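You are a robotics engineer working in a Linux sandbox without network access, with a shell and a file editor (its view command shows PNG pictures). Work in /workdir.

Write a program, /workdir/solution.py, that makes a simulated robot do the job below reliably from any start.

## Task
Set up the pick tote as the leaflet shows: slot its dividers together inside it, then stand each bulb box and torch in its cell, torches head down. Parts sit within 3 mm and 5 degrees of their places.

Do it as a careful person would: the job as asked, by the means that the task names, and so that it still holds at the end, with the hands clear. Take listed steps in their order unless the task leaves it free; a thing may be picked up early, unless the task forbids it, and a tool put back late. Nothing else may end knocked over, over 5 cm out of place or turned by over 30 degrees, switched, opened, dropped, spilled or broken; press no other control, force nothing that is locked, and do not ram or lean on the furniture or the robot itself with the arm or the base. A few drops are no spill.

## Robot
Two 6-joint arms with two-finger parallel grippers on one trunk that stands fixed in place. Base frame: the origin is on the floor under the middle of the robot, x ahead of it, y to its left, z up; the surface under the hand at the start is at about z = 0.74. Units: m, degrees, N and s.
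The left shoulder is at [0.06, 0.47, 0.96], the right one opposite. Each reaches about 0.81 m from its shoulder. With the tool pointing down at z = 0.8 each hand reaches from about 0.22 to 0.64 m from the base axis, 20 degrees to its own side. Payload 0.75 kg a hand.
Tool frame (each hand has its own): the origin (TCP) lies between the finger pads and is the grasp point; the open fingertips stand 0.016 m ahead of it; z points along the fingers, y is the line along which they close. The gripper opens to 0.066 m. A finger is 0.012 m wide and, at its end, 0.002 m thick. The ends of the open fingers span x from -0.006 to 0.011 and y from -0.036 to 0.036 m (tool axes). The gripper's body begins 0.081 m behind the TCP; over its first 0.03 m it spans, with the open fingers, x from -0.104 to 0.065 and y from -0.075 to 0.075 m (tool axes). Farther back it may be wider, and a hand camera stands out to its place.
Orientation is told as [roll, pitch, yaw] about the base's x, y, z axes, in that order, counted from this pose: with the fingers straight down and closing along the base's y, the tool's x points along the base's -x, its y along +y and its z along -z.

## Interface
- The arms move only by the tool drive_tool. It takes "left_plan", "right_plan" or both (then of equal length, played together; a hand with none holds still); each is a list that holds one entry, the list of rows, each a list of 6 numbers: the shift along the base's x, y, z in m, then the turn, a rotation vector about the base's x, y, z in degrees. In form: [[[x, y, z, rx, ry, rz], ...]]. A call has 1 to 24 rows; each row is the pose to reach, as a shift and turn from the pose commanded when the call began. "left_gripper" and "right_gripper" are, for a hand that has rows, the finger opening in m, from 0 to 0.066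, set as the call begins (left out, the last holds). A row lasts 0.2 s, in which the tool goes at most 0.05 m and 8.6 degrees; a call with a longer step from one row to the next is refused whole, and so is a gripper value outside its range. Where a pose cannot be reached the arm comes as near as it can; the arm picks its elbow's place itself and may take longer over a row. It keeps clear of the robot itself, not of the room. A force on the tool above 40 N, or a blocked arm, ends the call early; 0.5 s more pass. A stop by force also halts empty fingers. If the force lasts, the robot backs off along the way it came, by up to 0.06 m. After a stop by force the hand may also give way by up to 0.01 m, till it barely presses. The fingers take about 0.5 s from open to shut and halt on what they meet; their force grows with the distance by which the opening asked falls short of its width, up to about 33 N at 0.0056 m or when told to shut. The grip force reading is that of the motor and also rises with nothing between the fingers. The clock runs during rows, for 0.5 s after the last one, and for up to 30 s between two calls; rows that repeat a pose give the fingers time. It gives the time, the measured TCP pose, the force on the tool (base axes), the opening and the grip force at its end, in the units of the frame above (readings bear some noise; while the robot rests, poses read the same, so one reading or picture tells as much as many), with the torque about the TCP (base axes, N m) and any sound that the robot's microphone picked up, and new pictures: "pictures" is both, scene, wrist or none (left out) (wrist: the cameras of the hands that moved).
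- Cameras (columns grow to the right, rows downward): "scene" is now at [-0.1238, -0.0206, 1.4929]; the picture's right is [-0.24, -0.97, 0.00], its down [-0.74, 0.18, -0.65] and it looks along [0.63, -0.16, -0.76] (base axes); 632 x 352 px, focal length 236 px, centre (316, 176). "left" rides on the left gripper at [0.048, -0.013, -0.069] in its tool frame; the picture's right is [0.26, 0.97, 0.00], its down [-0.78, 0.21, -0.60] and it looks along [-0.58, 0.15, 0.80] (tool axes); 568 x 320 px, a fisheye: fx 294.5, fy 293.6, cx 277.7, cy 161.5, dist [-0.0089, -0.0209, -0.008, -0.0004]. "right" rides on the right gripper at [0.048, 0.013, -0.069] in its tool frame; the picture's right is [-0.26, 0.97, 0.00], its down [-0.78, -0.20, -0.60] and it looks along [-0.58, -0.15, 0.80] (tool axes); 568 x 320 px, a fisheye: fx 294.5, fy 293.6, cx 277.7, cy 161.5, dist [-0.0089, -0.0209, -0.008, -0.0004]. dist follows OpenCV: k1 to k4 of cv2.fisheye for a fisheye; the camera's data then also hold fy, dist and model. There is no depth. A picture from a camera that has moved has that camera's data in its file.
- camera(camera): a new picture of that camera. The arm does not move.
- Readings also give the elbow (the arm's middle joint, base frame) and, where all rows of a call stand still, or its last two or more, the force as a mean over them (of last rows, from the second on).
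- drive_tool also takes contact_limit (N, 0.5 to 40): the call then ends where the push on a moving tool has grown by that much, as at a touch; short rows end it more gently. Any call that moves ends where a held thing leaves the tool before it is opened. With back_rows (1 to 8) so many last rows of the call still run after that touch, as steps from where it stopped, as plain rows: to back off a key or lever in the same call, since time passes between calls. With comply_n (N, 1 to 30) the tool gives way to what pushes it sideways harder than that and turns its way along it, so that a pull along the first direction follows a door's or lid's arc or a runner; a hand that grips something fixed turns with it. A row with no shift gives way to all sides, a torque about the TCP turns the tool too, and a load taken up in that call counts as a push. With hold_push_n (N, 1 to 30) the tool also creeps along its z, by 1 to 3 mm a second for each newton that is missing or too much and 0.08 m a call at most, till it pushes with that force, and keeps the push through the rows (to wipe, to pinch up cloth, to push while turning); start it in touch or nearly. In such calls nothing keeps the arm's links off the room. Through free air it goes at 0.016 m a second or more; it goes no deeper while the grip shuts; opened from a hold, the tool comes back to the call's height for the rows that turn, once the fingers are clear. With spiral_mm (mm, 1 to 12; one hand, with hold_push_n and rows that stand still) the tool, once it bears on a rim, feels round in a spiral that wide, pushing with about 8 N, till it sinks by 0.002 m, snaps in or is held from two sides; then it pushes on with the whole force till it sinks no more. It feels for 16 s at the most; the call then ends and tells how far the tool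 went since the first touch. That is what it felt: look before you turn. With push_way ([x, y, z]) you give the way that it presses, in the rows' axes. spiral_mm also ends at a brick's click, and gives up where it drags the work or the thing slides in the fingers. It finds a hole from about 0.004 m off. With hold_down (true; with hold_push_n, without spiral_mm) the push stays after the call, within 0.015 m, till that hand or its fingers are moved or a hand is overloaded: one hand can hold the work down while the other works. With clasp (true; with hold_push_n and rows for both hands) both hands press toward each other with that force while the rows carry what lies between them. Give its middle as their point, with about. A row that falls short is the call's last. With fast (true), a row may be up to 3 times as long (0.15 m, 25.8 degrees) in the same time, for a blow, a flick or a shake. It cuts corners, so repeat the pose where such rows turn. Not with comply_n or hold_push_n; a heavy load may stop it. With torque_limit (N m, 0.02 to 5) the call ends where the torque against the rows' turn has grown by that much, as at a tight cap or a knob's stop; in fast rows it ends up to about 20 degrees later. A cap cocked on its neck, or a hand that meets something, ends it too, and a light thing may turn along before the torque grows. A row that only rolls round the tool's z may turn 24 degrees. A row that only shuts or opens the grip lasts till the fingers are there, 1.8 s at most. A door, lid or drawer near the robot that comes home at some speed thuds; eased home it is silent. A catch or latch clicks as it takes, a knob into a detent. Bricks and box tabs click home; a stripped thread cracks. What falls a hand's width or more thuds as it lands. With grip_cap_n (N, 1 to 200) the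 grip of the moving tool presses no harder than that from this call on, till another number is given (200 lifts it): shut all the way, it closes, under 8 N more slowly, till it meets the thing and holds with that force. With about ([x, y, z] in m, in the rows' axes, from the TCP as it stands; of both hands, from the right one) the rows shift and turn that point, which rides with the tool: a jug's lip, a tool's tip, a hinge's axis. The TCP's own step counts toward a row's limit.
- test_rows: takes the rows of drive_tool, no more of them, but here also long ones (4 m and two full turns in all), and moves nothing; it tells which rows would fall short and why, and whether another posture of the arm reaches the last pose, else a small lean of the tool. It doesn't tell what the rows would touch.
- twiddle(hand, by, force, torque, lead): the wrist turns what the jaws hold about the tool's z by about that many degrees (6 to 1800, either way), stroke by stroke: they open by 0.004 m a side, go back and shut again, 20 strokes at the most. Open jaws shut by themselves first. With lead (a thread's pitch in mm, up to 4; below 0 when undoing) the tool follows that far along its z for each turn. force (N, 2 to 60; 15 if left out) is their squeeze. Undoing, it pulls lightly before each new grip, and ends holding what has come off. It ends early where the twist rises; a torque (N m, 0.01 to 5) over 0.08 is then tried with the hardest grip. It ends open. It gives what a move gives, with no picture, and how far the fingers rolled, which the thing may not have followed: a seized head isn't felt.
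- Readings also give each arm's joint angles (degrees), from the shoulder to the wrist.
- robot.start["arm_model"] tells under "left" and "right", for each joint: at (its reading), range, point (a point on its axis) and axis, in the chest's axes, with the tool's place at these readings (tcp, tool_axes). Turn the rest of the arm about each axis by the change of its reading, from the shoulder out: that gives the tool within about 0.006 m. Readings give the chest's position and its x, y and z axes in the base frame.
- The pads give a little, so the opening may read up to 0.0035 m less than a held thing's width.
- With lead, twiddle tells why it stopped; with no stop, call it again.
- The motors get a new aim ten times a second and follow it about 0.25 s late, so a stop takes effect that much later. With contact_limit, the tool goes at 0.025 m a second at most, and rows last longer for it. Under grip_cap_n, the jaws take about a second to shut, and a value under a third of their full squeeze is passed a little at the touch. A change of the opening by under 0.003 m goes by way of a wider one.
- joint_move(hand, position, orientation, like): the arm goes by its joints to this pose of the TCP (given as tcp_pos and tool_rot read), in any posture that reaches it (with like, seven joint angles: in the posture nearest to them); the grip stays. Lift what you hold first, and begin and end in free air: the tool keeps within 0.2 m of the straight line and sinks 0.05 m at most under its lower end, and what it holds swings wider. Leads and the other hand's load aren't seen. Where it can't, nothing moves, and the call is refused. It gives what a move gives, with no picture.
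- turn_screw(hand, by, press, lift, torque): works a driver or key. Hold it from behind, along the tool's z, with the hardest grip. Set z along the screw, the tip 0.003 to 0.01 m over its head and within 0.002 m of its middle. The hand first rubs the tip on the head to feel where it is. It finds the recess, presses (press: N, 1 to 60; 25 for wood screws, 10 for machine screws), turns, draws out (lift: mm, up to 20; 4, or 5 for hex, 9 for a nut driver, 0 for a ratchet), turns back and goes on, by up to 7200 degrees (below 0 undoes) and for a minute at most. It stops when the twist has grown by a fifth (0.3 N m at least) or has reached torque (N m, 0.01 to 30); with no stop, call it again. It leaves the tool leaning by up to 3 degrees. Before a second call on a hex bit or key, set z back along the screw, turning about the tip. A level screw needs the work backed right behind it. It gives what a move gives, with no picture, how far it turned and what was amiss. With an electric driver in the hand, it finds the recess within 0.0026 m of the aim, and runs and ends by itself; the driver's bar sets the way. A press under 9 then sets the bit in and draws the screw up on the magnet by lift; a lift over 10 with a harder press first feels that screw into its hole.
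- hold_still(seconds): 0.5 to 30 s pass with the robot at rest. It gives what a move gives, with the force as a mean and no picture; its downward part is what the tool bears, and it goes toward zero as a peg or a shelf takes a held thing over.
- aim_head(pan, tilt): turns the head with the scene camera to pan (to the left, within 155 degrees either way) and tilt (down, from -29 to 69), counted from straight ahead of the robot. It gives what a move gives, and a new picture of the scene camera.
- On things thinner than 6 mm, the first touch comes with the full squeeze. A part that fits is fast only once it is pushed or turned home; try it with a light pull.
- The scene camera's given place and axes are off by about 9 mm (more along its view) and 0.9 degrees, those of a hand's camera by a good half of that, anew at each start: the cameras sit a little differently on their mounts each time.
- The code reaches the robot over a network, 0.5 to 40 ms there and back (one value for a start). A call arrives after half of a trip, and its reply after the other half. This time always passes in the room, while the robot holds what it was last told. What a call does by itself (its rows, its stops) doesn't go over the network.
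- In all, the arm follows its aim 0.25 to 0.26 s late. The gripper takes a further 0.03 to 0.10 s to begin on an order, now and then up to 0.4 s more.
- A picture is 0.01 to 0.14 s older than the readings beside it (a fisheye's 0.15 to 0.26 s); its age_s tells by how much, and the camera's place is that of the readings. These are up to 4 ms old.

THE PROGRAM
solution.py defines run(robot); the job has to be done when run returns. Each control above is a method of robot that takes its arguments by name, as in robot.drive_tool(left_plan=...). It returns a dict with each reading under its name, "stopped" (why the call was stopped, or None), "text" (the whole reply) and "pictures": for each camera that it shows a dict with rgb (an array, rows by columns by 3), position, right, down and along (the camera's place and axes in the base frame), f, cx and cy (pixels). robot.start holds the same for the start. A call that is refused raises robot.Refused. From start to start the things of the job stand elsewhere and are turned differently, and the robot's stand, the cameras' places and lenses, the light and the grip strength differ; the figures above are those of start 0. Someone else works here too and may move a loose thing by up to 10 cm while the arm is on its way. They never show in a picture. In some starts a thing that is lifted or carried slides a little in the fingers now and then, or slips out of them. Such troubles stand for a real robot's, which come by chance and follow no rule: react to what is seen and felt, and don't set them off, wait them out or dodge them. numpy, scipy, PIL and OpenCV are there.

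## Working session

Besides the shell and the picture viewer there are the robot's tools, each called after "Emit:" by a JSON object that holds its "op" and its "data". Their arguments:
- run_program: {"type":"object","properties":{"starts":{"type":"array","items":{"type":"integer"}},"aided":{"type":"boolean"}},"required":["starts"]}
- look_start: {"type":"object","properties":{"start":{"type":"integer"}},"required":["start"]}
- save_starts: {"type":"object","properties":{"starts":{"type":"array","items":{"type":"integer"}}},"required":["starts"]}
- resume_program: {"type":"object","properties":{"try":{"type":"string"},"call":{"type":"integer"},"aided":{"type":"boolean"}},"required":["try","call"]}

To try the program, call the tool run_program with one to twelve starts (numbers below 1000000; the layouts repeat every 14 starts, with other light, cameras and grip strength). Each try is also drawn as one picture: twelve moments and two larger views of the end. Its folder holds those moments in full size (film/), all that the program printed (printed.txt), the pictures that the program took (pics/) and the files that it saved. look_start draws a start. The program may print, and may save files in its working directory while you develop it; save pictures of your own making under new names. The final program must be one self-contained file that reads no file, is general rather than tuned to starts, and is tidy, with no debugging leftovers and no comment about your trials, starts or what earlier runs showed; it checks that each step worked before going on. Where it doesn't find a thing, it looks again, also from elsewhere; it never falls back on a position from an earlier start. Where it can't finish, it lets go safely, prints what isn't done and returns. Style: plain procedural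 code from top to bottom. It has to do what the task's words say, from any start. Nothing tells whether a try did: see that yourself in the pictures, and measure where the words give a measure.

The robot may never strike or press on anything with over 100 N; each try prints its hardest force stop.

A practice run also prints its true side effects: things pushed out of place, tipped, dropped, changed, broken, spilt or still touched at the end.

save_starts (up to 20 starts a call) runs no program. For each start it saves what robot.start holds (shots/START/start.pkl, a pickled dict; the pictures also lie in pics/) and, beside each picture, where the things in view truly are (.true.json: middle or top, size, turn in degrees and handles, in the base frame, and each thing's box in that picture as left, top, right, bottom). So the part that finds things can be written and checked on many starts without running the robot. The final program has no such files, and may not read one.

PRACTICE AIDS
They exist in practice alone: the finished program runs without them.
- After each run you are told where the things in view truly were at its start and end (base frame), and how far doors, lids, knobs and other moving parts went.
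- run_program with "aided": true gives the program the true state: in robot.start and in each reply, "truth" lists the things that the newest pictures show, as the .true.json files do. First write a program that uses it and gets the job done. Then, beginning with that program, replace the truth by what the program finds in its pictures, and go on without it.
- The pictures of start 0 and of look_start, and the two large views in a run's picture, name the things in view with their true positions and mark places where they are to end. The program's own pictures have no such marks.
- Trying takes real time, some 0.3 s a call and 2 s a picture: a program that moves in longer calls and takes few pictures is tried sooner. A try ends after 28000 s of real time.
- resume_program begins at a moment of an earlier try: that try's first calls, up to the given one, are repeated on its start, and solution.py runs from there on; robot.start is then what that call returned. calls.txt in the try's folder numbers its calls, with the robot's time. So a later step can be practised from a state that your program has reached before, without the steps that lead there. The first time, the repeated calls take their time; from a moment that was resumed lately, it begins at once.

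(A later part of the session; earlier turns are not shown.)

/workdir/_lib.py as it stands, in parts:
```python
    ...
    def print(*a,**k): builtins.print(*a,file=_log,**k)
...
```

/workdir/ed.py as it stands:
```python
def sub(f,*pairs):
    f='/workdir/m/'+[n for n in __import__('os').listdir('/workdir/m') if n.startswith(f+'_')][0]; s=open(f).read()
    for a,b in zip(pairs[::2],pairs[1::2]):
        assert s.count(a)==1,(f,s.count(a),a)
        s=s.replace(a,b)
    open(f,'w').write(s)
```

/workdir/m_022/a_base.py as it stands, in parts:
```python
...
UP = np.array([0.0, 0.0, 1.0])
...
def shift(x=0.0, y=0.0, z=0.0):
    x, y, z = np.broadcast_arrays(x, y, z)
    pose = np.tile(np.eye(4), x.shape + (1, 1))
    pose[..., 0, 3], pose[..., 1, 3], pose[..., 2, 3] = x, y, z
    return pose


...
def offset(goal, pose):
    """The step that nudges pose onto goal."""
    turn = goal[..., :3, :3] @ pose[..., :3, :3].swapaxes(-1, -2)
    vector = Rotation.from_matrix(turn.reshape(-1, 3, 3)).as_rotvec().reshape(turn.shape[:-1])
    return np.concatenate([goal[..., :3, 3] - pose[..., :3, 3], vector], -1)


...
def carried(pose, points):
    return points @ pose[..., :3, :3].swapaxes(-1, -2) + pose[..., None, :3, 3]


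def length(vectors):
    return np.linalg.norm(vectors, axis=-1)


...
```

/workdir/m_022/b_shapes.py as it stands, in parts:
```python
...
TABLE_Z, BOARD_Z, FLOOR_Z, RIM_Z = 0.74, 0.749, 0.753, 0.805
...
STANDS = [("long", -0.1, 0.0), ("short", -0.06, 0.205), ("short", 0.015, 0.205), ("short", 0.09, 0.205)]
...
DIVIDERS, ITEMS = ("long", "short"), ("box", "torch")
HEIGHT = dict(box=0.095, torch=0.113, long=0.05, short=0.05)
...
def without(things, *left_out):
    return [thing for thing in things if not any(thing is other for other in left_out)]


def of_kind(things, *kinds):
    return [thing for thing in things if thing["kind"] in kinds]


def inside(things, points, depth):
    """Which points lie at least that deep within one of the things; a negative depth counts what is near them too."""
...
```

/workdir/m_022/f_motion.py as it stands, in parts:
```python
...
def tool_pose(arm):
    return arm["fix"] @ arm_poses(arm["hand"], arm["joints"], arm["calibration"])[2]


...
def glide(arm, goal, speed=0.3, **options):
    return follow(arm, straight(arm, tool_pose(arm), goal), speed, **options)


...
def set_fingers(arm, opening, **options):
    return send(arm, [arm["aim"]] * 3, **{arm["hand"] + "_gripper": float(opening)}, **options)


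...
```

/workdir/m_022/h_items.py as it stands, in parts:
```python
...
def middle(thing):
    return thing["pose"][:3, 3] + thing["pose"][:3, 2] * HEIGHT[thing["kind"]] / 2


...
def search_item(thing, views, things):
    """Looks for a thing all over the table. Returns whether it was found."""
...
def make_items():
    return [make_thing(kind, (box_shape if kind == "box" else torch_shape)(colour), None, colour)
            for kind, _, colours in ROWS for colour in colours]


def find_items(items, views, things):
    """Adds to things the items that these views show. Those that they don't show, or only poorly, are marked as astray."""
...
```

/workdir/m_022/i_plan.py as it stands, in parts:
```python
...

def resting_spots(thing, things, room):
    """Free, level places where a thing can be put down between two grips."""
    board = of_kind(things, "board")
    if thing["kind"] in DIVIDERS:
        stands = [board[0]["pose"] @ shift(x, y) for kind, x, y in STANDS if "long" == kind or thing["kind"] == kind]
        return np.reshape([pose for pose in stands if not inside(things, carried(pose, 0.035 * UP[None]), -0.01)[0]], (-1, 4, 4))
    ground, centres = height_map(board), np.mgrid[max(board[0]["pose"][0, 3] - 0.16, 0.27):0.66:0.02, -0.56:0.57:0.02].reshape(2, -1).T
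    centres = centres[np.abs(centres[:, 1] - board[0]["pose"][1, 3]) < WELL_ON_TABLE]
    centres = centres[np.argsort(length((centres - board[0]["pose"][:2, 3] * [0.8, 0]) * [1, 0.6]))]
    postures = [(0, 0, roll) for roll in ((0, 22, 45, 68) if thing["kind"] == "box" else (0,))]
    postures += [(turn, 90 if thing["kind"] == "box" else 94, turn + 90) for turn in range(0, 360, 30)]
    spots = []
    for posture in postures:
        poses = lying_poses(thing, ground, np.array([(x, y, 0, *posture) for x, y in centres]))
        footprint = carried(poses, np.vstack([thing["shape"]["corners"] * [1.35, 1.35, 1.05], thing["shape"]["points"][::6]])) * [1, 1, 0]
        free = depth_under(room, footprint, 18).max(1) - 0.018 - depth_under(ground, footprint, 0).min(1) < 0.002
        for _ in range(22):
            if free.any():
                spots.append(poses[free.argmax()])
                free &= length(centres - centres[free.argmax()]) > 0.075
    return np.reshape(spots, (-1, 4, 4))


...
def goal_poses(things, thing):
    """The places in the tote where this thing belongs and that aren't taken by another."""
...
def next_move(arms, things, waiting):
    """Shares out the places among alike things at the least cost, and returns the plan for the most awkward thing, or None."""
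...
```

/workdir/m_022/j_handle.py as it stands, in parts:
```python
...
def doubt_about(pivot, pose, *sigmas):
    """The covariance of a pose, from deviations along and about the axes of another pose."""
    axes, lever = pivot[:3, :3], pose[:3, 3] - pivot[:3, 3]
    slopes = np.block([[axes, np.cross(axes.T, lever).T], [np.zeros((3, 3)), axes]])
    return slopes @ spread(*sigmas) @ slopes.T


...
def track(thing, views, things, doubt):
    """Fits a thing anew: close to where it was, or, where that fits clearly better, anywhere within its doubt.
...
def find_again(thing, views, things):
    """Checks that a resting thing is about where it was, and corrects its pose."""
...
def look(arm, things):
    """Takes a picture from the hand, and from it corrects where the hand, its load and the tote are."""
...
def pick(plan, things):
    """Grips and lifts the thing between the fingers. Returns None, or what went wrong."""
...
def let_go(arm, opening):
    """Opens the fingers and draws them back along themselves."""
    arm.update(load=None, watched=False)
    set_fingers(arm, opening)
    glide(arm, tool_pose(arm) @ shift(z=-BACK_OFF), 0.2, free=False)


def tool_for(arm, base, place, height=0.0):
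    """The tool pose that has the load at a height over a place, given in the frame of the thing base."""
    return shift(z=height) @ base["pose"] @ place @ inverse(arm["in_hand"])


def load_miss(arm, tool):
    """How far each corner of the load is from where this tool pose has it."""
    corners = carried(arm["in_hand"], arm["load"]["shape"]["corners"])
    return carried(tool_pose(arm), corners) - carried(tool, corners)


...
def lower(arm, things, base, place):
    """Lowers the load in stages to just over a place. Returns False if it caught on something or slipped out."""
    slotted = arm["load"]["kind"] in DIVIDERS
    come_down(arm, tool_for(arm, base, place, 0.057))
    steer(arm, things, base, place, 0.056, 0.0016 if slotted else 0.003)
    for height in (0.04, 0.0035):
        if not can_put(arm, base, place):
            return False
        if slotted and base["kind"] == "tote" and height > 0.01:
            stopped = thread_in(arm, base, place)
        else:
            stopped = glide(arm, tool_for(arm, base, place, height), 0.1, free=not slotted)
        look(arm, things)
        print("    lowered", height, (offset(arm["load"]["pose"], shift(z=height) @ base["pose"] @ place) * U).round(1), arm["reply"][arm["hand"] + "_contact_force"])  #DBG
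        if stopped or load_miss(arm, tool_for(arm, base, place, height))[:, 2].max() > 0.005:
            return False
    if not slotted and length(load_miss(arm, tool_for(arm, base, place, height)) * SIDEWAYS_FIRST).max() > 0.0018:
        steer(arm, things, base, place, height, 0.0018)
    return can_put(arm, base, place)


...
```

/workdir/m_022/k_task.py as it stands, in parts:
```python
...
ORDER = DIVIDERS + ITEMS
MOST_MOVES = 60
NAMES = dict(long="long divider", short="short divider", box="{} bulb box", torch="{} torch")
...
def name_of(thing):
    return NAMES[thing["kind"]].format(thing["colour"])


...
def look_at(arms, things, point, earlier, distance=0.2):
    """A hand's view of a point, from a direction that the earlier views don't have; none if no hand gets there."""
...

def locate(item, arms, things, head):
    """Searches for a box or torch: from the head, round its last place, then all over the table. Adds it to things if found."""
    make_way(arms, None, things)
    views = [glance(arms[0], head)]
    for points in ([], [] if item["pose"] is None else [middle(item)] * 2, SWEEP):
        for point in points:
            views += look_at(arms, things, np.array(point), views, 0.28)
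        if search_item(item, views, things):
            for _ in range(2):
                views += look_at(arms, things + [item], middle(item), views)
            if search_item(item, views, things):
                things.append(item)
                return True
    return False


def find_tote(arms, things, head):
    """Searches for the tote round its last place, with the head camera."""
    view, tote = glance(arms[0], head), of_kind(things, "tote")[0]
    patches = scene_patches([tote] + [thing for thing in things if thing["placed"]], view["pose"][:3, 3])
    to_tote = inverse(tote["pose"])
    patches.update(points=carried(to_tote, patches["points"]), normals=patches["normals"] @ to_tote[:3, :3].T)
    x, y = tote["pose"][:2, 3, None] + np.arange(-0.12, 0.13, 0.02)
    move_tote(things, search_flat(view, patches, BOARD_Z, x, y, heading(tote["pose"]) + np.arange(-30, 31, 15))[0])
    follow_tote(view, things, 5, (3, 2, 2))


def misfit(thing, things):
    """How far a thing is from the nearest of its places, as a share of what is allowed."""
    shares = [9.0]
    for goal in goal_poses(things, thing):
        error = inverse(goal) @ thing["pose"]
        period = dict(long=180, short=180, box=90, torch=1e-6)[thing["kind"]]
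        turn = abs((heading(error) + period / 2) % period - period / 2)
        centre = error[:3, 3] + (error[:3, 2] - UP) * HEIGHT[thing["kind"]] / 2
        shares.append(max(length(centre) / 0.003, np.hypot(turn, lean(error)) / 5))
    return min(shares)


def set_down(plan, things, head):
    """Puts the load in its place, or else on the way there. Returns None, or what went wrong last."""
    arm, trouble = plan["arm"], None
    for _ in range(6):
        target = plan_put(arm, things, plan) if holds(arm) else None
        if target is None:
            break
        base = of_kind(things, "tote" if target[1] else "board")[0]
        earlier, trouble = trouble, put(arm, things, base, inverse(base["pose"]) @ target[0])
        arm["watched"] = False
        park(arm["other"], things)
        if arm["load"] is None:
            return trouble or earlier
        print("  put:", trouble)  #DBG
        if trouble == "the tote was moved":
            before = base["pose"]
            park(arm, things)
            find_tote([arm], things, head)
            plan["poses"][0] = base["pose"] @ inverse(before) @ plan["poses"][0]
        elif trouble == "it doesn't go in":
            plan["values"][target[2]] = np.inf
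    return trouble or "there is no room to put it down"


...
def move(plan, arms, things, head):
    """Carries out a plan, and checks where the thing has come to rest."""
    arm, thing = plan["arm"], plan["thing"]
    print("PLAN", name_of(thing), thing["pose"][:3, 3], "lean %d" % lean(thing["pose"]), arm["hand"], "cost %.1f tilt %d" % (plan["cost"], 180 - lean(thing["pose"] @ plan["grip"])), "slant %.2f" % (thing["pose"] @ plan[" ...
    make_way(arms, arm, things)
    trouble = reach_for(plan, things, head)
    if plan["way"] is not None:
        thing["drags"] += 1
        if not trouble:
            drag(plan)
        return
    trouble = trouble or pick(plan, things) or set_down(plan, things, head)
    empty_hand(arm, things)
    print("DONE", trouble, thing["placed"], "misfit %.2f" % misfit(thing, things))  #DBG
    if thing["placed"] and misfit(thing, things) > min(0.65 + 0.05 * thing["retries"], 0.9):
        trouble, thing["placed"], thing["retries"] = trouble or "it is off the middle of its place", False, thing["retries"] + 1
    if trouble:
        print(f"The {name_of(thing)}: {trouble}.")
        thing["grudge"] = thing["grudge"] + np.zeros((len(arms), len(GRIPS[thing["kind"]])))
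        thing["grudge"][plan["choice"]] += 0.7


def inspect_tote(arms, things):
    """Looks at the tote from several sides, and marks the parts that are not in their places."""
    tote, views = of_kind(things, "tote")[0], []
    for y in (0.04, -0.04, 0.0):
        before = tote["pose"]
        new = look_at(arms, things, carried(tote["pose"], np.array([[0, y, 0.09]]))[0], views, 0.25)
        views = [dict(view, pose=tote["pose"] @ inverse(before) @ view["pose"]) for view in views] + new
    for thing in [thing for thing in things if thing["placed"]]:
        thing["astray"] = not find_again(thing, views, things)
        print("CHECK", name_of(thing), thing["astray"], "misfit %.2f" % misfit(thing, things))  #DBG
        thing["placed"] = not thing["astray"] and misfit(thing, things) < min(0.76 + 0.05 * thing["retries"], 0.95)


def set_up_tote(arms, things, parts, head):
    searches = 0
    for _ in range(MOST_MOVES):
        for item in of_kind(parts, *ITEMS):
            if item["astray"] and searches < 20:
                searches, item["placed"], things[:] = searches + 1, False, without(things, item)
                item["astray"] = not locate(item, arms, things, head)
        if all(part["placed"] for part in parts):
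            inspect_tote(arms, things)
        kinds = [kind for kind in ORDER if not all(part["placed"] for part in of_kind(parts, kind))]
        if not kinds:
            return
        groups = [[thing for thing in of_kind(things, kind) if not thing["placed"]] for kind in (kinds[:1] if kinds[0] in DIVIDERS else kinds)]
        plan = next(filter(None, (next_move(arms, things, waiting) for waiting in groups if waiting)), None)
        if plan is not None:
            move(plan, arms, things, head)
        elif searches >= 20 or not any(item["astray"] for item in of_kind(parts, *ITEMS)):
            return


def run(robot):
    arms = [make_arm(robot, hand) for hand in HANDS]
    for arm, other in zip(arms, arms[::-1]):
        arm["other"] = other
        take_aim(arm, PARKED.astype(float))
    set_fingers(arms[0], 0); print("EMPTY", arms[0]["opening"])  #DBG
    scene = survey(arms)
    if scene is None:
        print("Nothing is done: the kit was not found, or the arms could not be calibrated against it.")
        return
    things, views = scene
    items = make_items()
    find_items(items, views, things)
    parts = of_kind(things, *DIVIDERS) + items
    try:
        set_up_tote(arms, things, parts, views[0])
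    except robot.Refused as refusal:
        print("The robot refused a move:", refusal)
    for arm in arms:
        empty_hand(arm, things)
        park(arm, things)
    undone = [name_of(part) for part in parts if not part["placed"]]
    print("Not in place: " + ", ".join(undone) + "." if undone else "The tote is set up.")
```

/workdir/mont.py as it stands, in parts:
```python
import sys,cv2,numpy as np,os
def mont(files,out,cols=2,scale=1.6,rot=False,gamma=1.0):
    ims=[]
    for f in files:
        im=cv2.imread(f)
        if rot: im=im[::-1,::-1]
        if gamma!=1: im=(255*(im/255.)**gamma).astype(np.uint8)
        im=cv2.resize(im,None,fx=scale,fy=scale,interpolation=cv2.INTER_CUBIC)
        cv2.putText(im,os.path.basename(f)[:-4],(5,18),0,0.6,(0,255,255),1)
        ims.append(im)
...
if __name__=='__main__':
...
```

View /workdir/view/a.png

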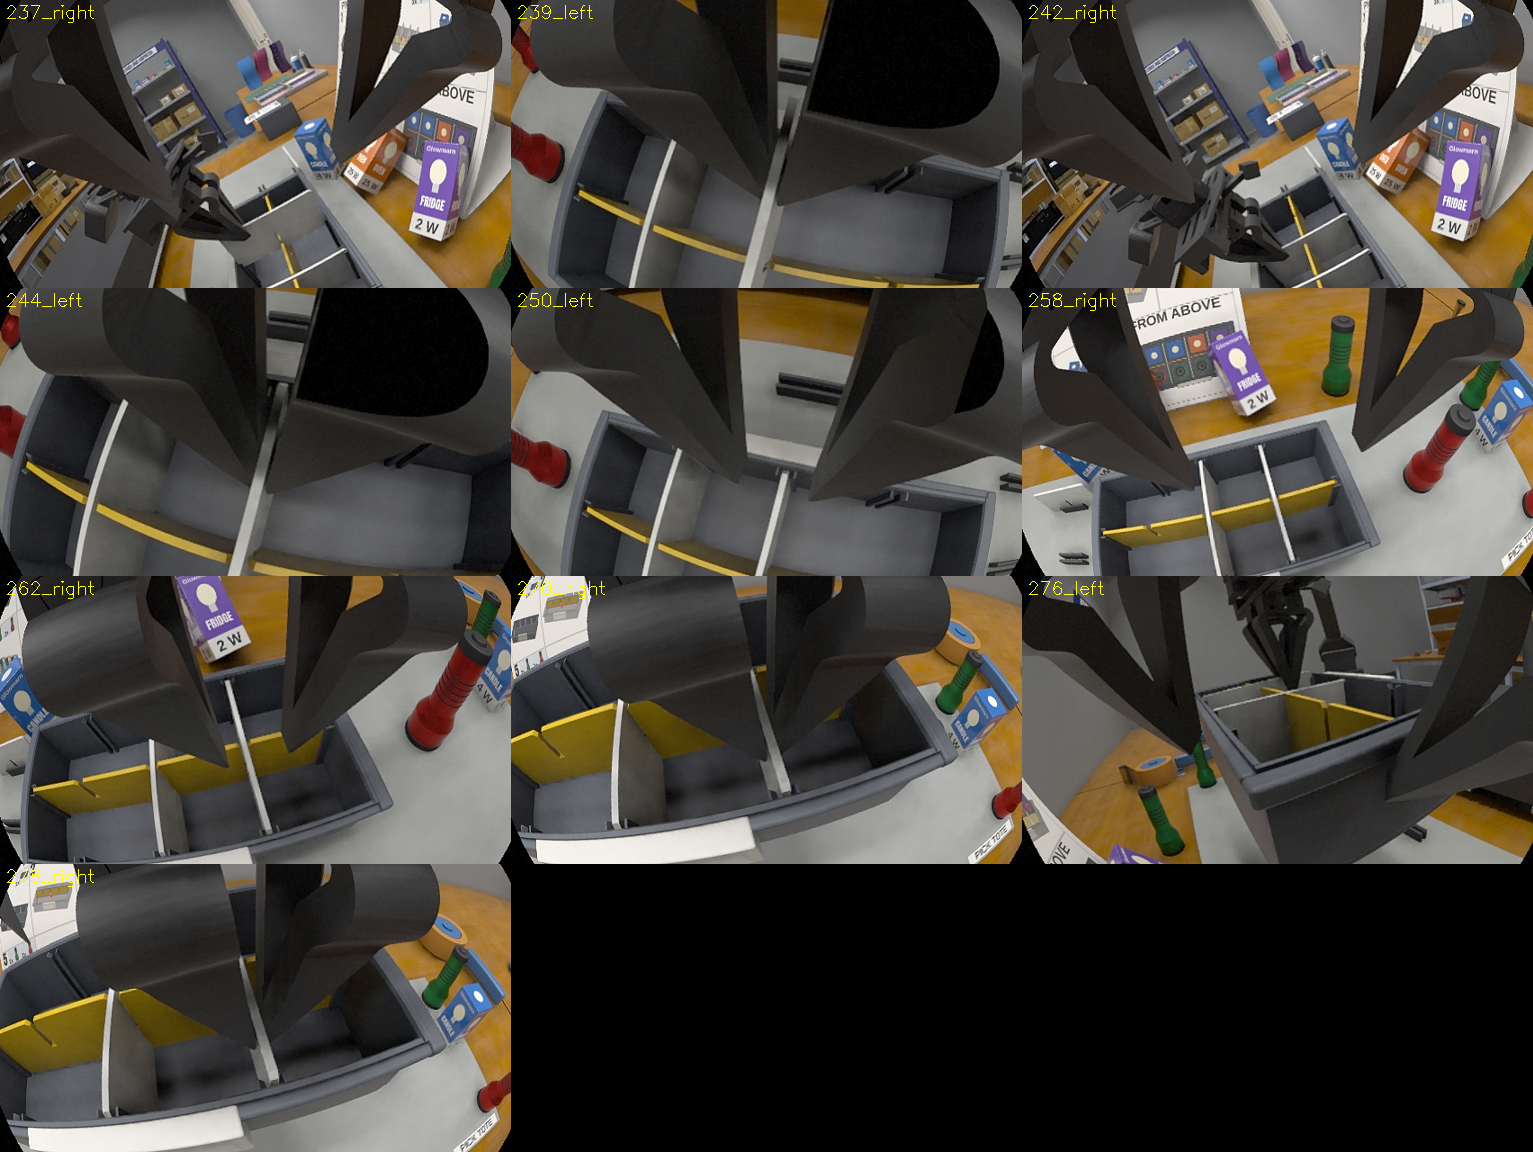

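```bash
cd /workdir && ls runs/022_start93/pics/*.png | sed 's/.*\///; s/.png//' | tr '\n' ' ' | cut -c150-1400; cat dbg.py x4.py
```

```text
left 062_left 066_left 071_right 072_scene 075_right 084_right 089_left 091_right 094_left 096_right 103_left 105_right 109_left 111_right 116_right 123_right 124_scene 127_right 135_right 141_left 143_right 147_left 149_right 152_left 154_right 160_left 163_right 166_left 168_right 173_right 179_right 180_scene 183_right 191_right 195_left 197_right 202_left 204_right 207_left 209_right 220_left 222_right 225_left 227_right 232_right 238_right 239_scene 242_right 249_right 256_left 258_right 264_left 266_right 273_left 275_right 278_left 280_right 284_left 286_right 289_left 291_right 297_left 299_right 302_left 305_right 309_left 311_right 314_left 316_right 322_left 324_right 328_left 330_right 333_left 335_right 338_left 340_right 344_left 346_right 353_left 355_right 358_left 360_right 369_left 371_right 375_left 377_right 380_left 382_right 386_left 388_right 393_right 399_right 400_scene 403_right 411_right 417_left 419_right 423_left 425_right 433_left 435_right 438_left 440_right 446_right 452_right 453_scene 456_right 463_right 467_right 470_right 473_right 477_right 482_right 487_right 488_scene 491_right 498_right 503_right 506_right 509_right 513_right 518_right 524_left 525_scene 528_left 535_left 538_left 541_left 54
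def draw(view,things,targets=None,s=2,gamma=0.7):
    im=cv2.resize((255*(np.clip(view['image'],0,255)/255)**gamma).astype(np.uint8)[...,::-1],None,fx=s,fy=s,interpolation=cv2.INTER_CUBIC)
    e=expected_edges(view,targets or things,things); off,w=find_edges(view,e,2)
    for u,o,ww in zip(e['pixels'],off,w): cv2.circle(im,tuple(((u+0.5)*s-0.5).round().astype(int).tolist()),1,(0,255,0) if ww>0 and abs(o)<0.9 else (0,0,255),-1)
    return im
import builtins,pickle,time,os
if os.path.exists('solution.py') and 'runs' in os.getcwd():
    _log=open('dbg.txt','w',buffering=1)
    def print(*a,**k): builtins.print(*a,file=_log,**k)
np.set_printoptions(precision=2,suppress=True,linewidth=190)
U=np.array([1e3,1e3,1e3,57.3,57.3,57.3])
def slim(v): return {k:(v[k].astype(np.float16) if k=='image' else v[k]) for k in v if k not in('looks','depth')}
_N=[0]
def small(v): return dict(slim(v),image=v['image'].round().astype(np.uint8))
def dbg_state(arm,view,things,sides=()):
    _N[0]+=1; print('  look',_N[0],arm['hand'],'t=%.0f'%arm['reply']['time_s'],arm['joints'].round(0),'w %.4f'%arm['opening'])
    if 'runs' not in os.getcwd(): return
    os.makedirs('st',exist_ok=True)
    pickle.dump(dict(view=small(view),sides=[small(v) for v in sides],arm={k:arm[k] for k in arm if k not in('robot','reply','load','other')},load=[i for i,t in enumerate(things) if t is arm['load']],things=[{k:t[k] for k in t if k not in('shape','views')} for t in things]),open('st/%03d.pkl'%_N[0],'wb'))
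def dbg_show(view,things,sides=()):
    if sides and 'runs' in os.getcwd(): cv2.imwrite('st/%03d.jpg'%(_N[0]-1),draw(sides[0],things,[t for t in things if t['kind']!='table'],s=2))
    if 'runs' in os.getcwd(): cv2.imwrite('st/%03d.jpg'%_N[0],draw(view,things,[t for t in things if t['kind']!='table'],s=2))
def dbg_servo(arm,path,way,speed,free,stopped):
    if 'runs' in os.getcwd():
        with open('servo.pkl','ab') as f: pickle.dump(dict(hand=arm['hand'],path=path,way=way,speed=speed,free=free,stopped=stopped,aim=arm['aim'],joints=arm['joints'],known=arm['aim_known'],servo=arm['servo'].copy(),load=arm['load'] and arm['load']['kind']),f)
ORDER=DIVIDERS; MOST_MOVES=8
```

```bash
cd /workdir && python3 mont.py runs/022_start93/pics 256 258 264 266 273 275 278 280 297 299 322 324 -c 4 -s 0.8 -r -g 0.7
```

```text
(no output)
```

View /workdir/view/a.png

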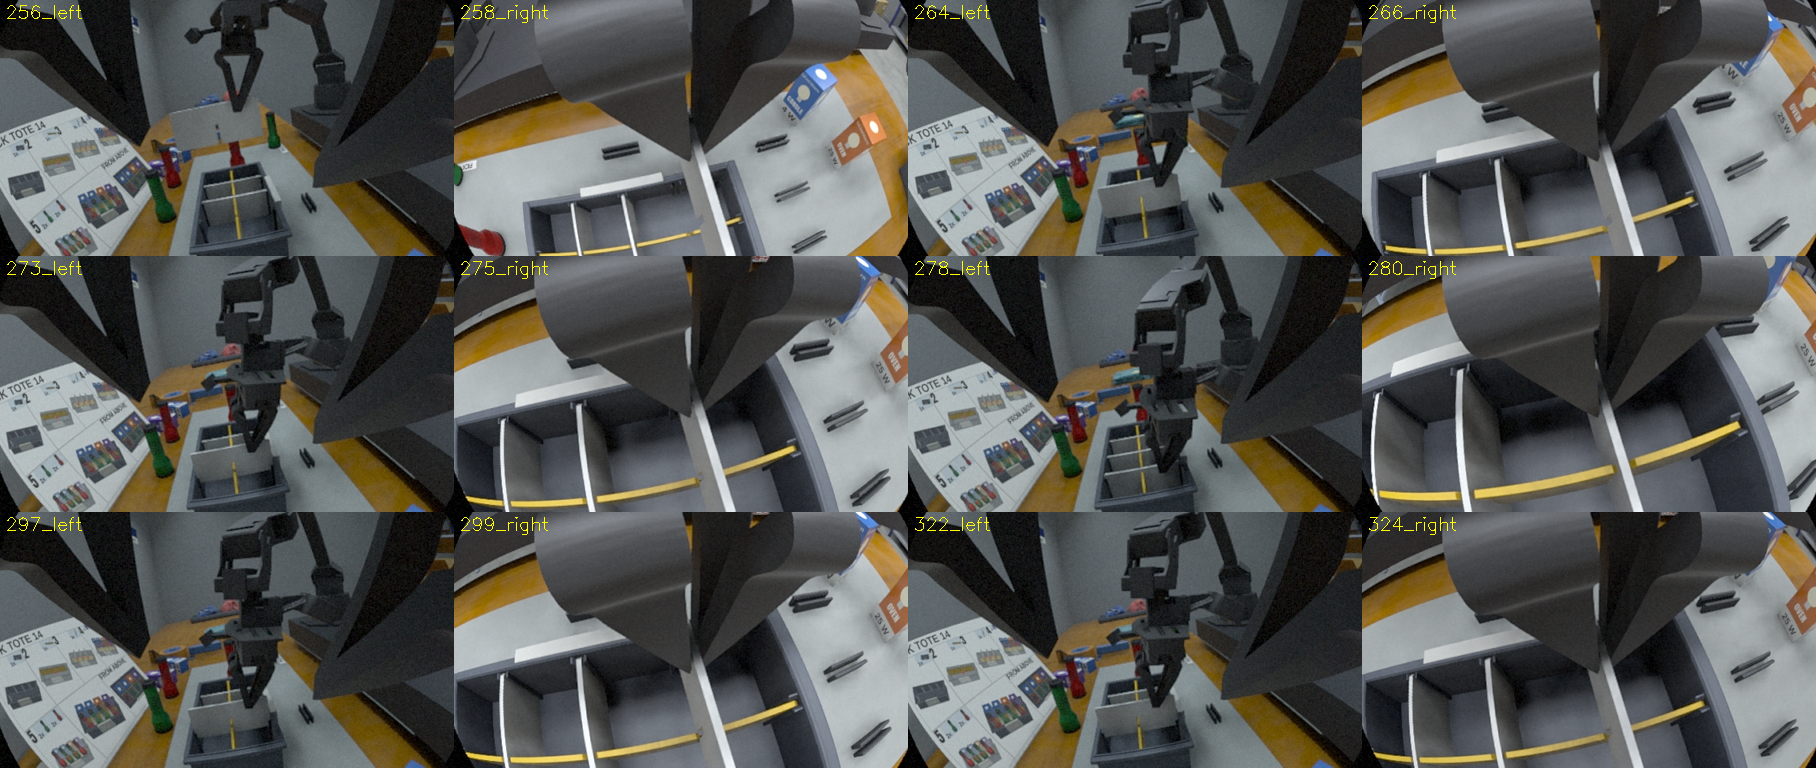

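```bash
cd /workdir && cat > t60.py <<'E'
import sys,re,numpy as np
ms=[];lows=[]
for d in sys.argv[1:]:
    div=False
    for l in open(d+'/dbg.txt'):
        if l.startswith('PLAN'): div='divider' in l; kind=l.split()[1]; lo=[]; th=0
        if not div: continue
        if l.startswith('    lowered'): lo.append(l.strip()[8:])
        if l.startswith('      thread'): th+=1
        if l.startswith('DONE'):
            m=float(l.split()[-1]); ms.append(m)
            if len(lo)!=2 or m>0.5 or 'None' not in l:
                print(d[5:],kind,l.strip(),'threads',th)
                if len(lo)!=2:
                    for x in lo: print('      ',x)
print(len(ms),np.percentile(ms,[50,90,97,100]))
E
python3 t60.py runs/019_* runs/020_* runs/021_*
```

```text
019_start42 short DONE None False misfit 9.00 threads 0
019_start45 short DONE None False misfit 9.00 threads 0
019_start50 short DONE None False misfit 9.00 threads 0
019_start50 short DONE None True misfit 0.14 threads 10
       0.04 [-1.3  0.5 -5.9 -0.2  2.5 -0.1] [1.3, -1.2, 2.4]
       0.0035 [ 0.6  0.4  5.1  1.  -0.8  0.4] [0.2, 2.9, 5.6]
       0.04 [-0.6  0.4  0.4  0.2 -0.1 -0.2] [-0.9, 1.4, 1.2]
       0.0035 [-0.7  0.4 -0.5 -0.4  0.1  0. ] [-2.8, 4.3, 1.7]
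019_start51 short DONE None False misfit 9.00 threads 0
019_start55 short DONE None False misfit 9.00 threads 0
019_start55 short DONE None True misfit 0.11 threads 10
       0.04 [-0.3  0.   1.2  0.1 -0.1 -0. ] [0.9, 1.1, 2.5]
       0.0035 [-2.5  0.   1.6  0.2  3.6  0.4] [0.7, -0.1, 1.3]
       0.04 [-0.2 -0.2  0.6  0.3 -0.2 -0. ] [1.3, 0.2, 2.3]
       0.0035 [-0.1  0.2  0.3  0.2 -0.2  0. ] [-0.4, -1.5, 1.8]
020_start46 short DONE None False misfit 9.00 threads 0
020_start49 short DONE None False misfit 9.00 threads 0
020_start56 short DONE None False misfit 9.00 threads 0
020_start59 short DONE None False misfit 9.00 threads 0
020_start64 short DONE None False misfit 9.00 threads 0
021_start70 short DONE None False misfit 9.00 threads 0
021_start73 short DONE None False misfit 9.00 threads 0
021_start74 short DONE None False misfit 9.00 threads 0
021_start75 short DONE None True misfit 0.10 threads 8
       0.04 [-0.1 -0.4 -0.1 -0.1  0.1  0.1] [0.9, 1.1, 1.7]
       0.0035 [-0.2 -1.   5.5  0.4  0.5 -0.7] [0.6, 0.8, 1.5]
       0.04 [-0.1 -0.5 -0.2 -0.1 -0.1  0. ] [-1.7, -1.4, 1.5]
       0.0035 [-0.1  0.   0.1  0.1 -0.3  0.1] [1.3, 0.9, 2.1]
021_start77 short DONE None False misfit 9.00 threads 0
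021_start78 short DONE None False misfit 9.00 threads 0
151 [0.08 0.5  9.   9.  ]
```

```bash
cd /workdir && cat t53.py; grep -H "slipped" runs/01[5-9]_*/dbg.txt runs/020_*/dbg.txt | grep -v "put:\|DONE" | cut -c6-; OMP_NUM_THREADS=1 timeout 500 python3 t53.py runs/019_* runs/020_* runs/021_* 2>&1 | cut -c1-170 | head -70
```

```text
from dev import *
# slides in the fingers between looks, from truth (item centre in the tool frame)
for d in sys.argv[1:]:
    prev=None; out=[]; hist=[]
    for f in sorted(glob.glob(d+'/st/*.pkl')):
        s=pickle.load(open(f,'rb')); a=s['arm']; n=int(f[-7:-4])
        if not s['load']:
            if not (prev and a['hand']!=prev[0]): prev=None
            continue
        th=s['things'][s['load'][0]]; tool=a['fix']@arm_poses(a['hand'],a['joints'],a['calibration'])[2]; c=(th['pose']@shift(z=HEIGHT[th['kind']]/2))[:3,3]
        tr=[t for t in s['view']['truth'] if t['name']=='tote kit board'] or [dict(centre=truth(int(d.split('start')[1]))[[t['name'] for t in truth(int(d.split('start')[1]))].index('tote kit board')]['centre'])]
        M=s['things'][1]['pose']@inverse(shift(*tr[0]['centre'][:2],BOARD_Z))
        P=carried(M,np.array([t['centre'] for t in s['view']['truth']])); p=P[length(P-c).argmin()]
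        if length(p-c)>0.03: continue
        loc=carried(inverse(tool),p[None])[0]
        if prev and prev[2]==s['load'][0] and length(loc-prev[1])>0.003: out.append('%d %s %s'%(n,th['kind'],((loc-prev[1])*1e3).round().astype(int)))
        prev=(a['hand'],loc,s['load'][0])
    print(d[5:],' | '.join(out))
020_start46/dbg.txt:The orange bulb box: it slipped out.
020_start49/dbg.txt:The green torch: it slipped out.
020_start49/dbg.txt:The green torch: it slipped out.
019_start42 107 box [1 1 2] | 141 torch [-1  0  3]
019_start43 
019_start44 
019_start45 
019_start47 
019_start48 96 box [-2  0 -3] | 177 box [-1  0  5]
019_start50 71 box [5 2 4]
019_start51 127 box [0 1 5]
019_start52 29 short [-2  0  4] | 80 box [ 2 -1  2]
019_start53 
019_start54 
019_start55 
020_start46 33 short [-4  0  2]
020_start49 43 short [-2  1  4] | 75 box [-1 -1  6]
020_start56 72 box [6 0 7] | 88 box [-3  3  0] | 96 box [3 1 5]
020_start58 
020_start59 146 torch [-1 -1  7]
020_start61 
020_start62 
020_start64 29 short [2 0 2]
020_start65 
020_start66 
020_start68 76 box [2 0 4]
020_start76 110 torch [ 0 -1  4]
021_start70 
021_start71 103 box [ 0  0 26]
021_start72 52 box [3 0 3] | 69 box [3 0 3] | 77 box [1 1 4]
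021_start73 83 box [5 1 5] | 102 box [4 0 1]
021_start74 
021_start75 121 box [ 0 -1  5]
021_start77 
021_start78 
021_start80 127 torch [4 1 2] | 136 torch [2 0 4]
021_start81 53 box [-2 -1  3] | 89 box [ 7  0 23] | 120 torch [1 0 3]
```

```bash
cd /workdir && python3 mont.py runs/022_start95/pics 282 287 289 298 -c 2 -s 1.1 -g 0.7
```

```text
(no output)
```

View /workdir/view/a.png

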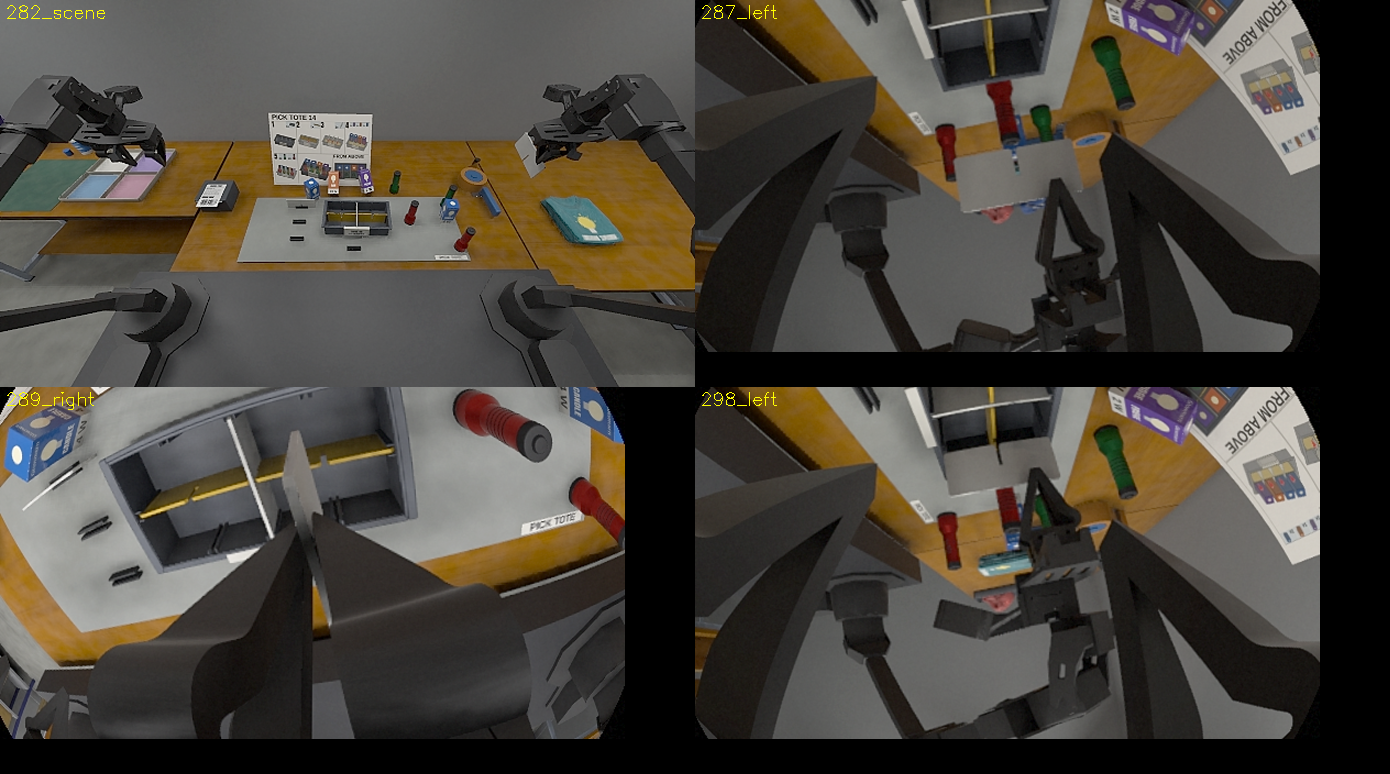

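```bash
cd /workdir && python3 mont.py runs/022_start95/pics 147 149 155 157 172 174 177 179 185 -c 3 -s 1.0 -r -g 0.7
```

```text
(no output)
```

View /workdir/view/a.png

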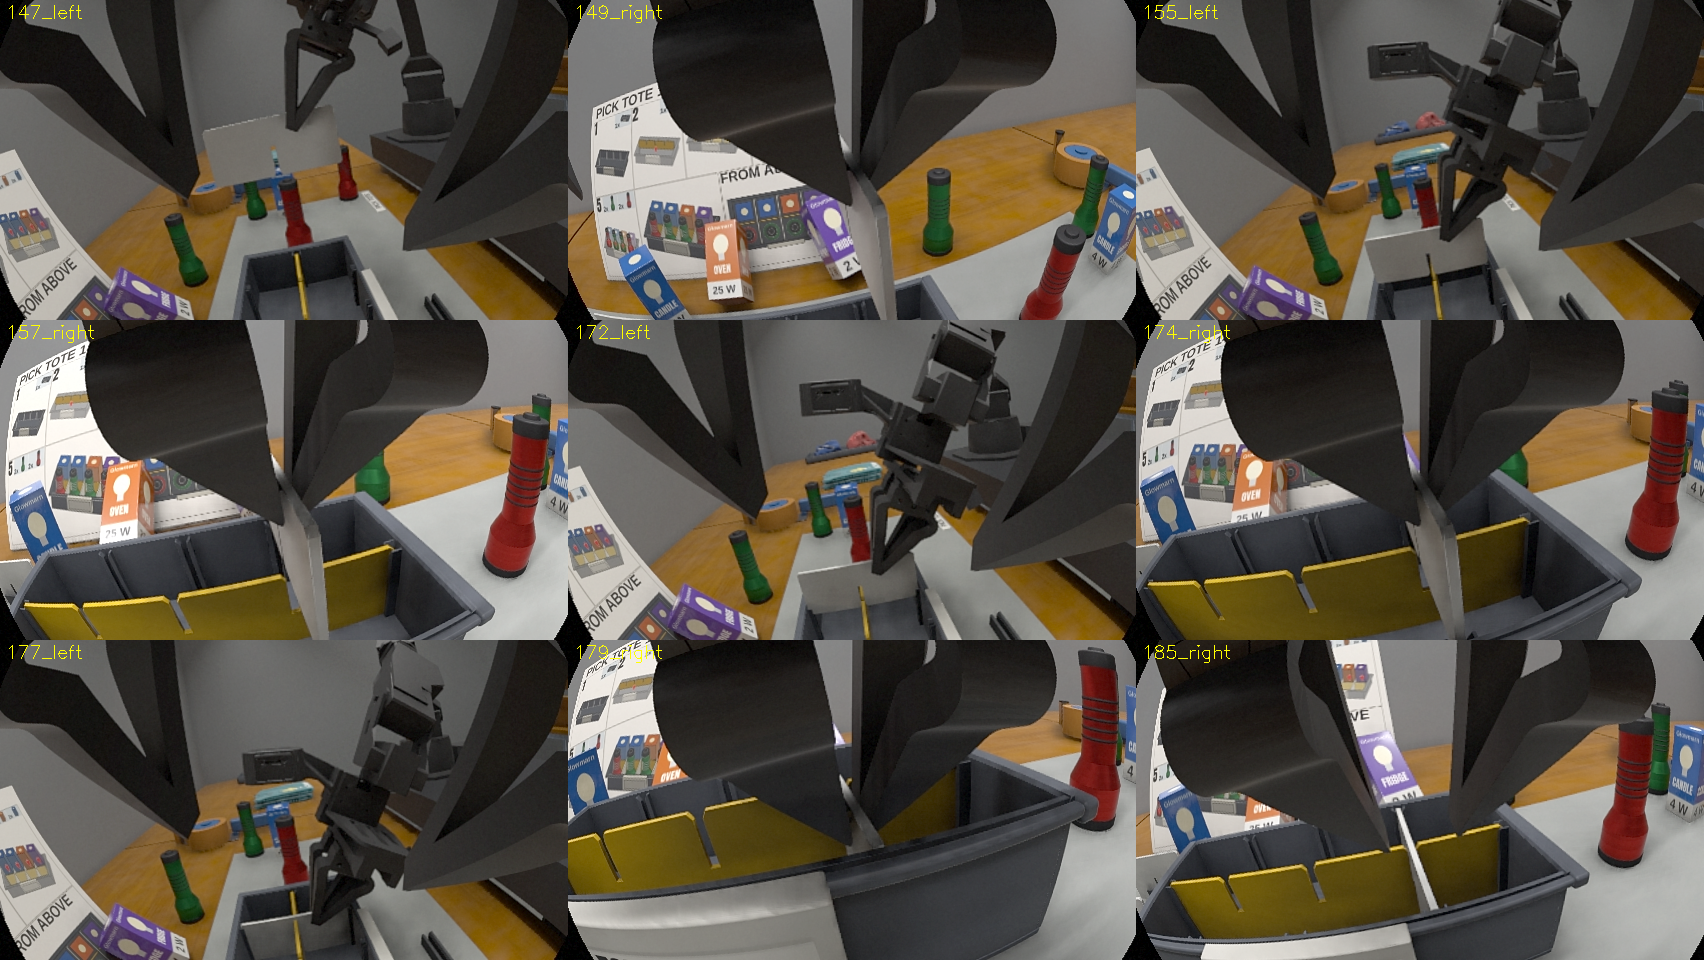

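```bash
cd /workdir && python3 - <<'E'
from ed import sub
sub('j',
'''    """Lowers the load in stages to just over a place. Returns False if it caught on something or slipped out."""
''','''    """Lowers the load in stages to just over a place. Returns False if it caught on something or slipped out.

    A divider that is deep in its slots does not count as caught, since drawing it out again could lift the tote.
    """
''',
'''        if stopped or load_miss(arm, tool_for(arm, base, place, height))[:, 2].max() > 0.005:
''','''        allowed = 0.018 if slotted and base["kind"] == "tote" and height < 0.01 else 0.005
        if stopped or load_miss(arm, tool_for(arm, base, place, height))[:, 2].max() > allowed:
''',
'''def tool_for(arm''','''def push_home(plan, things, slot):
    """Grips a divider that stands high in its slots and pushes it down. Returns None, or what went wrong."""
    arm, thing = plan["arm"], plan["thing"]
    opening, top = arm["opening"], carried(thing["pose"], thing["shape"]["corners"])[:, 2].max()
    set_fingers(arm, 0)
    glide(arm, shift(z=min(FLOOR_Z + HEIGHT[thing["kind"]] - top, 0) - 0.002) @ tool_pose(arm), 0.08, free=False)
    let_go(arm, opening)
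    thing.update(pose=slot, placed=True, retries=thing["retries"] + 1)
    thing["astray"] = not find_again(thing, [look(arm, things)], things)
    return "it is not where it was put" if thing["astray"] else None


def tool_for(arm''')
sub('k',
'''def locate(item, arms, things, head):
    """Searches for a box or torch: from the head, round its last place, then all over the table. Adds it to things if found."""
''','''def locate_item(item, arms, things, head):
    """Searches for a box or torch: from the head, round its last place, then all over the table. Returns whether it was found."""
''',
'''            if search_item(item, views, things):
                things.append(item)
                return True
    return False
''','''            if search_item(item, views, things):
                return True
    return False


def locate_divider(divider, arms, things):
    """Searches for a divider from new sides: round its last place, in the tote and in the stands. Returns whether it was found."""
    views, last = [], divider["pose"]
    for poses in ([last], [last], goal_poses(things, divider), free_stands(divider, things)):
        fits = [(0, last)]
        if len(poses):
            views += look_at(arms, things + [dict(divider, kind="obstacle")], np.mean(poses, 0)[:3, 3] + 0.04 * UP, views, 0.28)
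        for pose in poses if len(views) > 1 else []:
            trial = dict(divider, pose=pose)
            doubt = doubt_about(pose @ shift(z=0.025), pose, 1, 3, 5, 4, 3, 1)
            fits.append((track(trial, views, things + [trial], doubt) or 0, trial["pose"]))
        share, divider["pose"] = max(fits, key=lambda fit: fit[0])
        print("LOCATE", [round(fit[0], 2) for fit in fits], (offset(divider["pose"], last) * U).round(1))  #DBG
        if share > 0.45:
            return True
    return False


def locate(part, arms, things, head):
    """Takes a part that has gone astray off the things, and adds it again where it is found."""
    part["placed"], things[:] = False, without(things, part)
    part["astray"] = not (locate_item(part, arms, things, head) if part["kind"] in ITEMS else locate_divider(part, arms, things))
    if not part["astray"]:
        things.append(part)
''',
'''def set_down(plan''','''def slot_of(thing, things):
    """The place in whose slots a divider stands, be it too high; None if there is none."""
    goals = goal_poses(things, thing) if thing["kind"] in DIVIDERS else []
    return next((goal for goal in goals if length((middle(thing) - middle(dict(thing, pose=goal))) / [0.005, 0.005, 0.03]) < 1), None)


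def is_home(thing, things, share):
    """Whether a thing is within this share of what is allowed. Retries ease that, and a divider is pushed twice at most."""
    return (misfit(thing, things) < min(share + 0.05 * thing["retries"], 0.95)
            or thing["retries"] > 1 and slot_of(thing, things) is not None)


def set_down(plan''',
'''    trouble = trouble or pick(plan, things) or set_down(plan, things, head)
''','''    slot = slot_of(thing, things)
    trouble = trouble or (pick(plan, things) or set_down(plan, things, head) if slot is None else push_home(plan, things, slot))
''',
'''    if thing["placed"] and misfit(thing, things) > min(0.65 + 0.05 * thing["retries"], 0.9):
        trouble, thing["placed"], thing["retries"] = trouble or "it is off the middle of its place", False, thing["retries"] + 1
''','''    if thing["placed"] and not is_home(thing, things, 0.65):
        trouble, thing["placed"] = trouble or "it is off the middle of its place", False
        thing["retries"] += thing["kind"] in ITEMS
''',
'''def inspect_tote(arms, things):
    """Looks at the tote from several sides, and marks the parts that are not in their places."""
''','''def inspect_tote(arms, things, parts):
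    """Looks at the tote from several sides, and marks those of the parts that are not in their places."""
''',
'''    for thing in [thing for thing in things if thing["placed"]]:
        thing["astray"] = not find_again(thing, views, things)
        print("CHECK", name_of(thing), thing["astray"], "misfit %.2f" % misfit(thing, things))  #DBG
        thing["placed"] = not thing["astray"] and misfit(thing, things) < min(0.76 + 0.05 * thing["retries"], 0.95)
''','''    for part in parts:
        part["astray"] = not find_again(part, views, things)
        print("CHECK", name_of(part), part["astray"], "misfit %.2f" % misfit(part, things))  #DBG
        part["placed"] = not part["astray"] and is_home(part, things, 0.76)
''')
s=open('m/k_task.py').read()
a=s.index('def set_up_tote'); b=s.index('def run(')
s=s[:a]+'''def do_step(arms, things, parts, head):
    """Moves these parts, kind by kind, till an inspection finds them all in their places. Returns whether it got there."""
    searches = 0
    for _ in range(MOVES_A_PART * len(parts)):
        for part in parts:
            if part["astray"] and searches < SEARCHES_A_PART * len(parts):
                searches += 1
                locate(part, arms, things, head)
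        if all(part["placed"] for part in parts):
            inspect_tote(arms, things, parts)
        kinds = [kind for kind in ORDER if not all(part["placed"] for part in of_kind(parts, kind))]
        if not kinds:
            return True
        groups = [[thing for thing in of_kind(things, kind) if not thing["placed"]] for kind in (kinds[:1] if kinds[0] in DIVIDERS else kinds)]
        plan = next(filter(None, (next_move(arms, things, waiting) for waiting in groups if waiting)), None)
        if plan is not None:
            move(plan, arms, things, head)
        elif searches >= SEARCHES_A_PART * len(parts) or not any(part["astray"] for part in parts):
            break
    return False


'''+s[b:]
open('m/k_task.py','w').write(s)
sub('k','MOST_MOVES = 60','MOVES_A_PART, SEARCHES_A_PART = 7, 3',
'''    items = make_items()
    find_items(items, views, things)
    parts = of_kind(things, *DIVIDERS) + items
    try:
        set_up_tote(arms, things, parts, views[0])
''','''    dividers, items = of_kind(things, *DIVIDERS), make_items()
    find_items(items, views, things)
    try:
        if do_step(arms, things, dividers, views[0]):
            do_step(arms, things, items, views[0])
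''',
'''for part in parts if not part["placed"]]
    print("Not''','''for part in dividers + items if not part["placed"] or misfit(part, things) > 1]
    print("Not''')
sub('i','''def resting_spots(thing, things, room):
    """Free, level places where a thing can be put down between two grips."""
    board = of_kind(things, "board")
    if thing["kind"] in DIVIDERS:
        stands = [board[0]["pose"] @ shift(x, y) for kind, x, y in STANDS if "long" == kind or thing["kind"] == kind]
        return np.reshape([pose for pose in stands if not inside(things, carried(pose, 0.035 * UP[None]), -0.01)[0]], (-1, 4, 4))
''','''def free_stands(divider, things):
    stands = [of_kind(things, "board")[0]["pose"] @ shift(x, y) for kind, x, y in STANDS if kind in ("long", divider["kind"])]
    return np.reshape([pose for pose in stands if not inside(things, carried(pose, 0.035 * UP[None]), -0.01)[0]], (-1, 4, 4))


def resting_spots(thing, things, room):
    """Free, level places where a thing can be put down between two grips."""
    if thing["kind"] in DIVIDERS:
        return free_stands(thing, things)
    board = of_kind(things, "board")
''')
E
cat x5.py; cat t10.py
```

```text
# development only: forced drops
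_send=send; _drops=[0]; _luck=np.random.default_rng()
DROP_KINDS,DROP_P,DROP_MAX=ITEMS,1/170,3
def send(arm,aims,**options):
    th=arm['load']
    if th is not None and th['kind'] in DROP_KINDS and holds(arm) and _drops[0]<DROP_MAX and len(aims)>3 and not options and _luck.random()<len(aims)*DROP_P:
        k=int(_luck.integers(1,len(aims)))
        stopped=_send(arm,aims[:k])
        if stopped: return stopped
        _drops[0]+=1; print('FORCED DROP',name_of(th),middle(th),'lean %d'%lean(th['pose']))
        _send(arm,[arm['aim']]*4,**{arm['hand']+'_gripper':min(THICKNESS[th['kind']]+0.019,0.066)}); _send(arm,[arm['aim']]*3,**{arm['hand']+'_gripper':0.0})
        if holds(arm): print('   (still held)'); return _send(arm,aims[k:])
        arm['aim'],arm['aim_known']=arm['aim'],False
        return 'the held thing left the tool'
    return _send(arm,aims,**options)
from dev import *
for s in map(int,sys.argv[1:]):
    K=found_things(s); log=pickle.load(open(f'runs/011_start{s}/log.pkl','rb')); arms=[log[h] for h in HANDS]; t=time.time(); out=[]
    for kind in ('long','short','box','torch'):
        for _ in range(12):
            w=[k for k in of_kind(K,kind) if not k['placed']]
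            if not w: break
            p=next_move(arms,K,w)
            if p is None: out.append('!!%s stuck'%[x['colour'] for x in w]); break
            if p['way'] is not None:
                th=p['thing']; out.append('DRAG %s %s %s %.1f tilt %d'%(th['colour'],p['arm']['hand'],p['way'],p['cost'],180-lean(th['pose']@p['grip']))); th['pose']=shift(*p['way'])@th['pose']; th['drags']+=1; continue
            th=p['thing']; sk=abs((th['pose']@p['grip'])[2,1]); a=dict(p['arm'],load=th,in_hand=inverse(p['grip'])); P,fin,_=plan_put(a,K,p)
            (p['cost']>1.5 or not fin) and out.append('%s%s%s %.1f %d>%d%s'%('~' if sk>0.15 else '',th['colour'][:2],a['hand'][0].upper(),p['cost'],180-lean(th['pose']@p['grip']),180-lean(P@p['grip']),'' if fin else '(%s)'%('lie' if lean(P)>45 else 'st')))
            th['pose']=P; th['placed']=fin
    print(s,'%.0fs'%(time.time()-t),' | '.join(out),flush=True)
```

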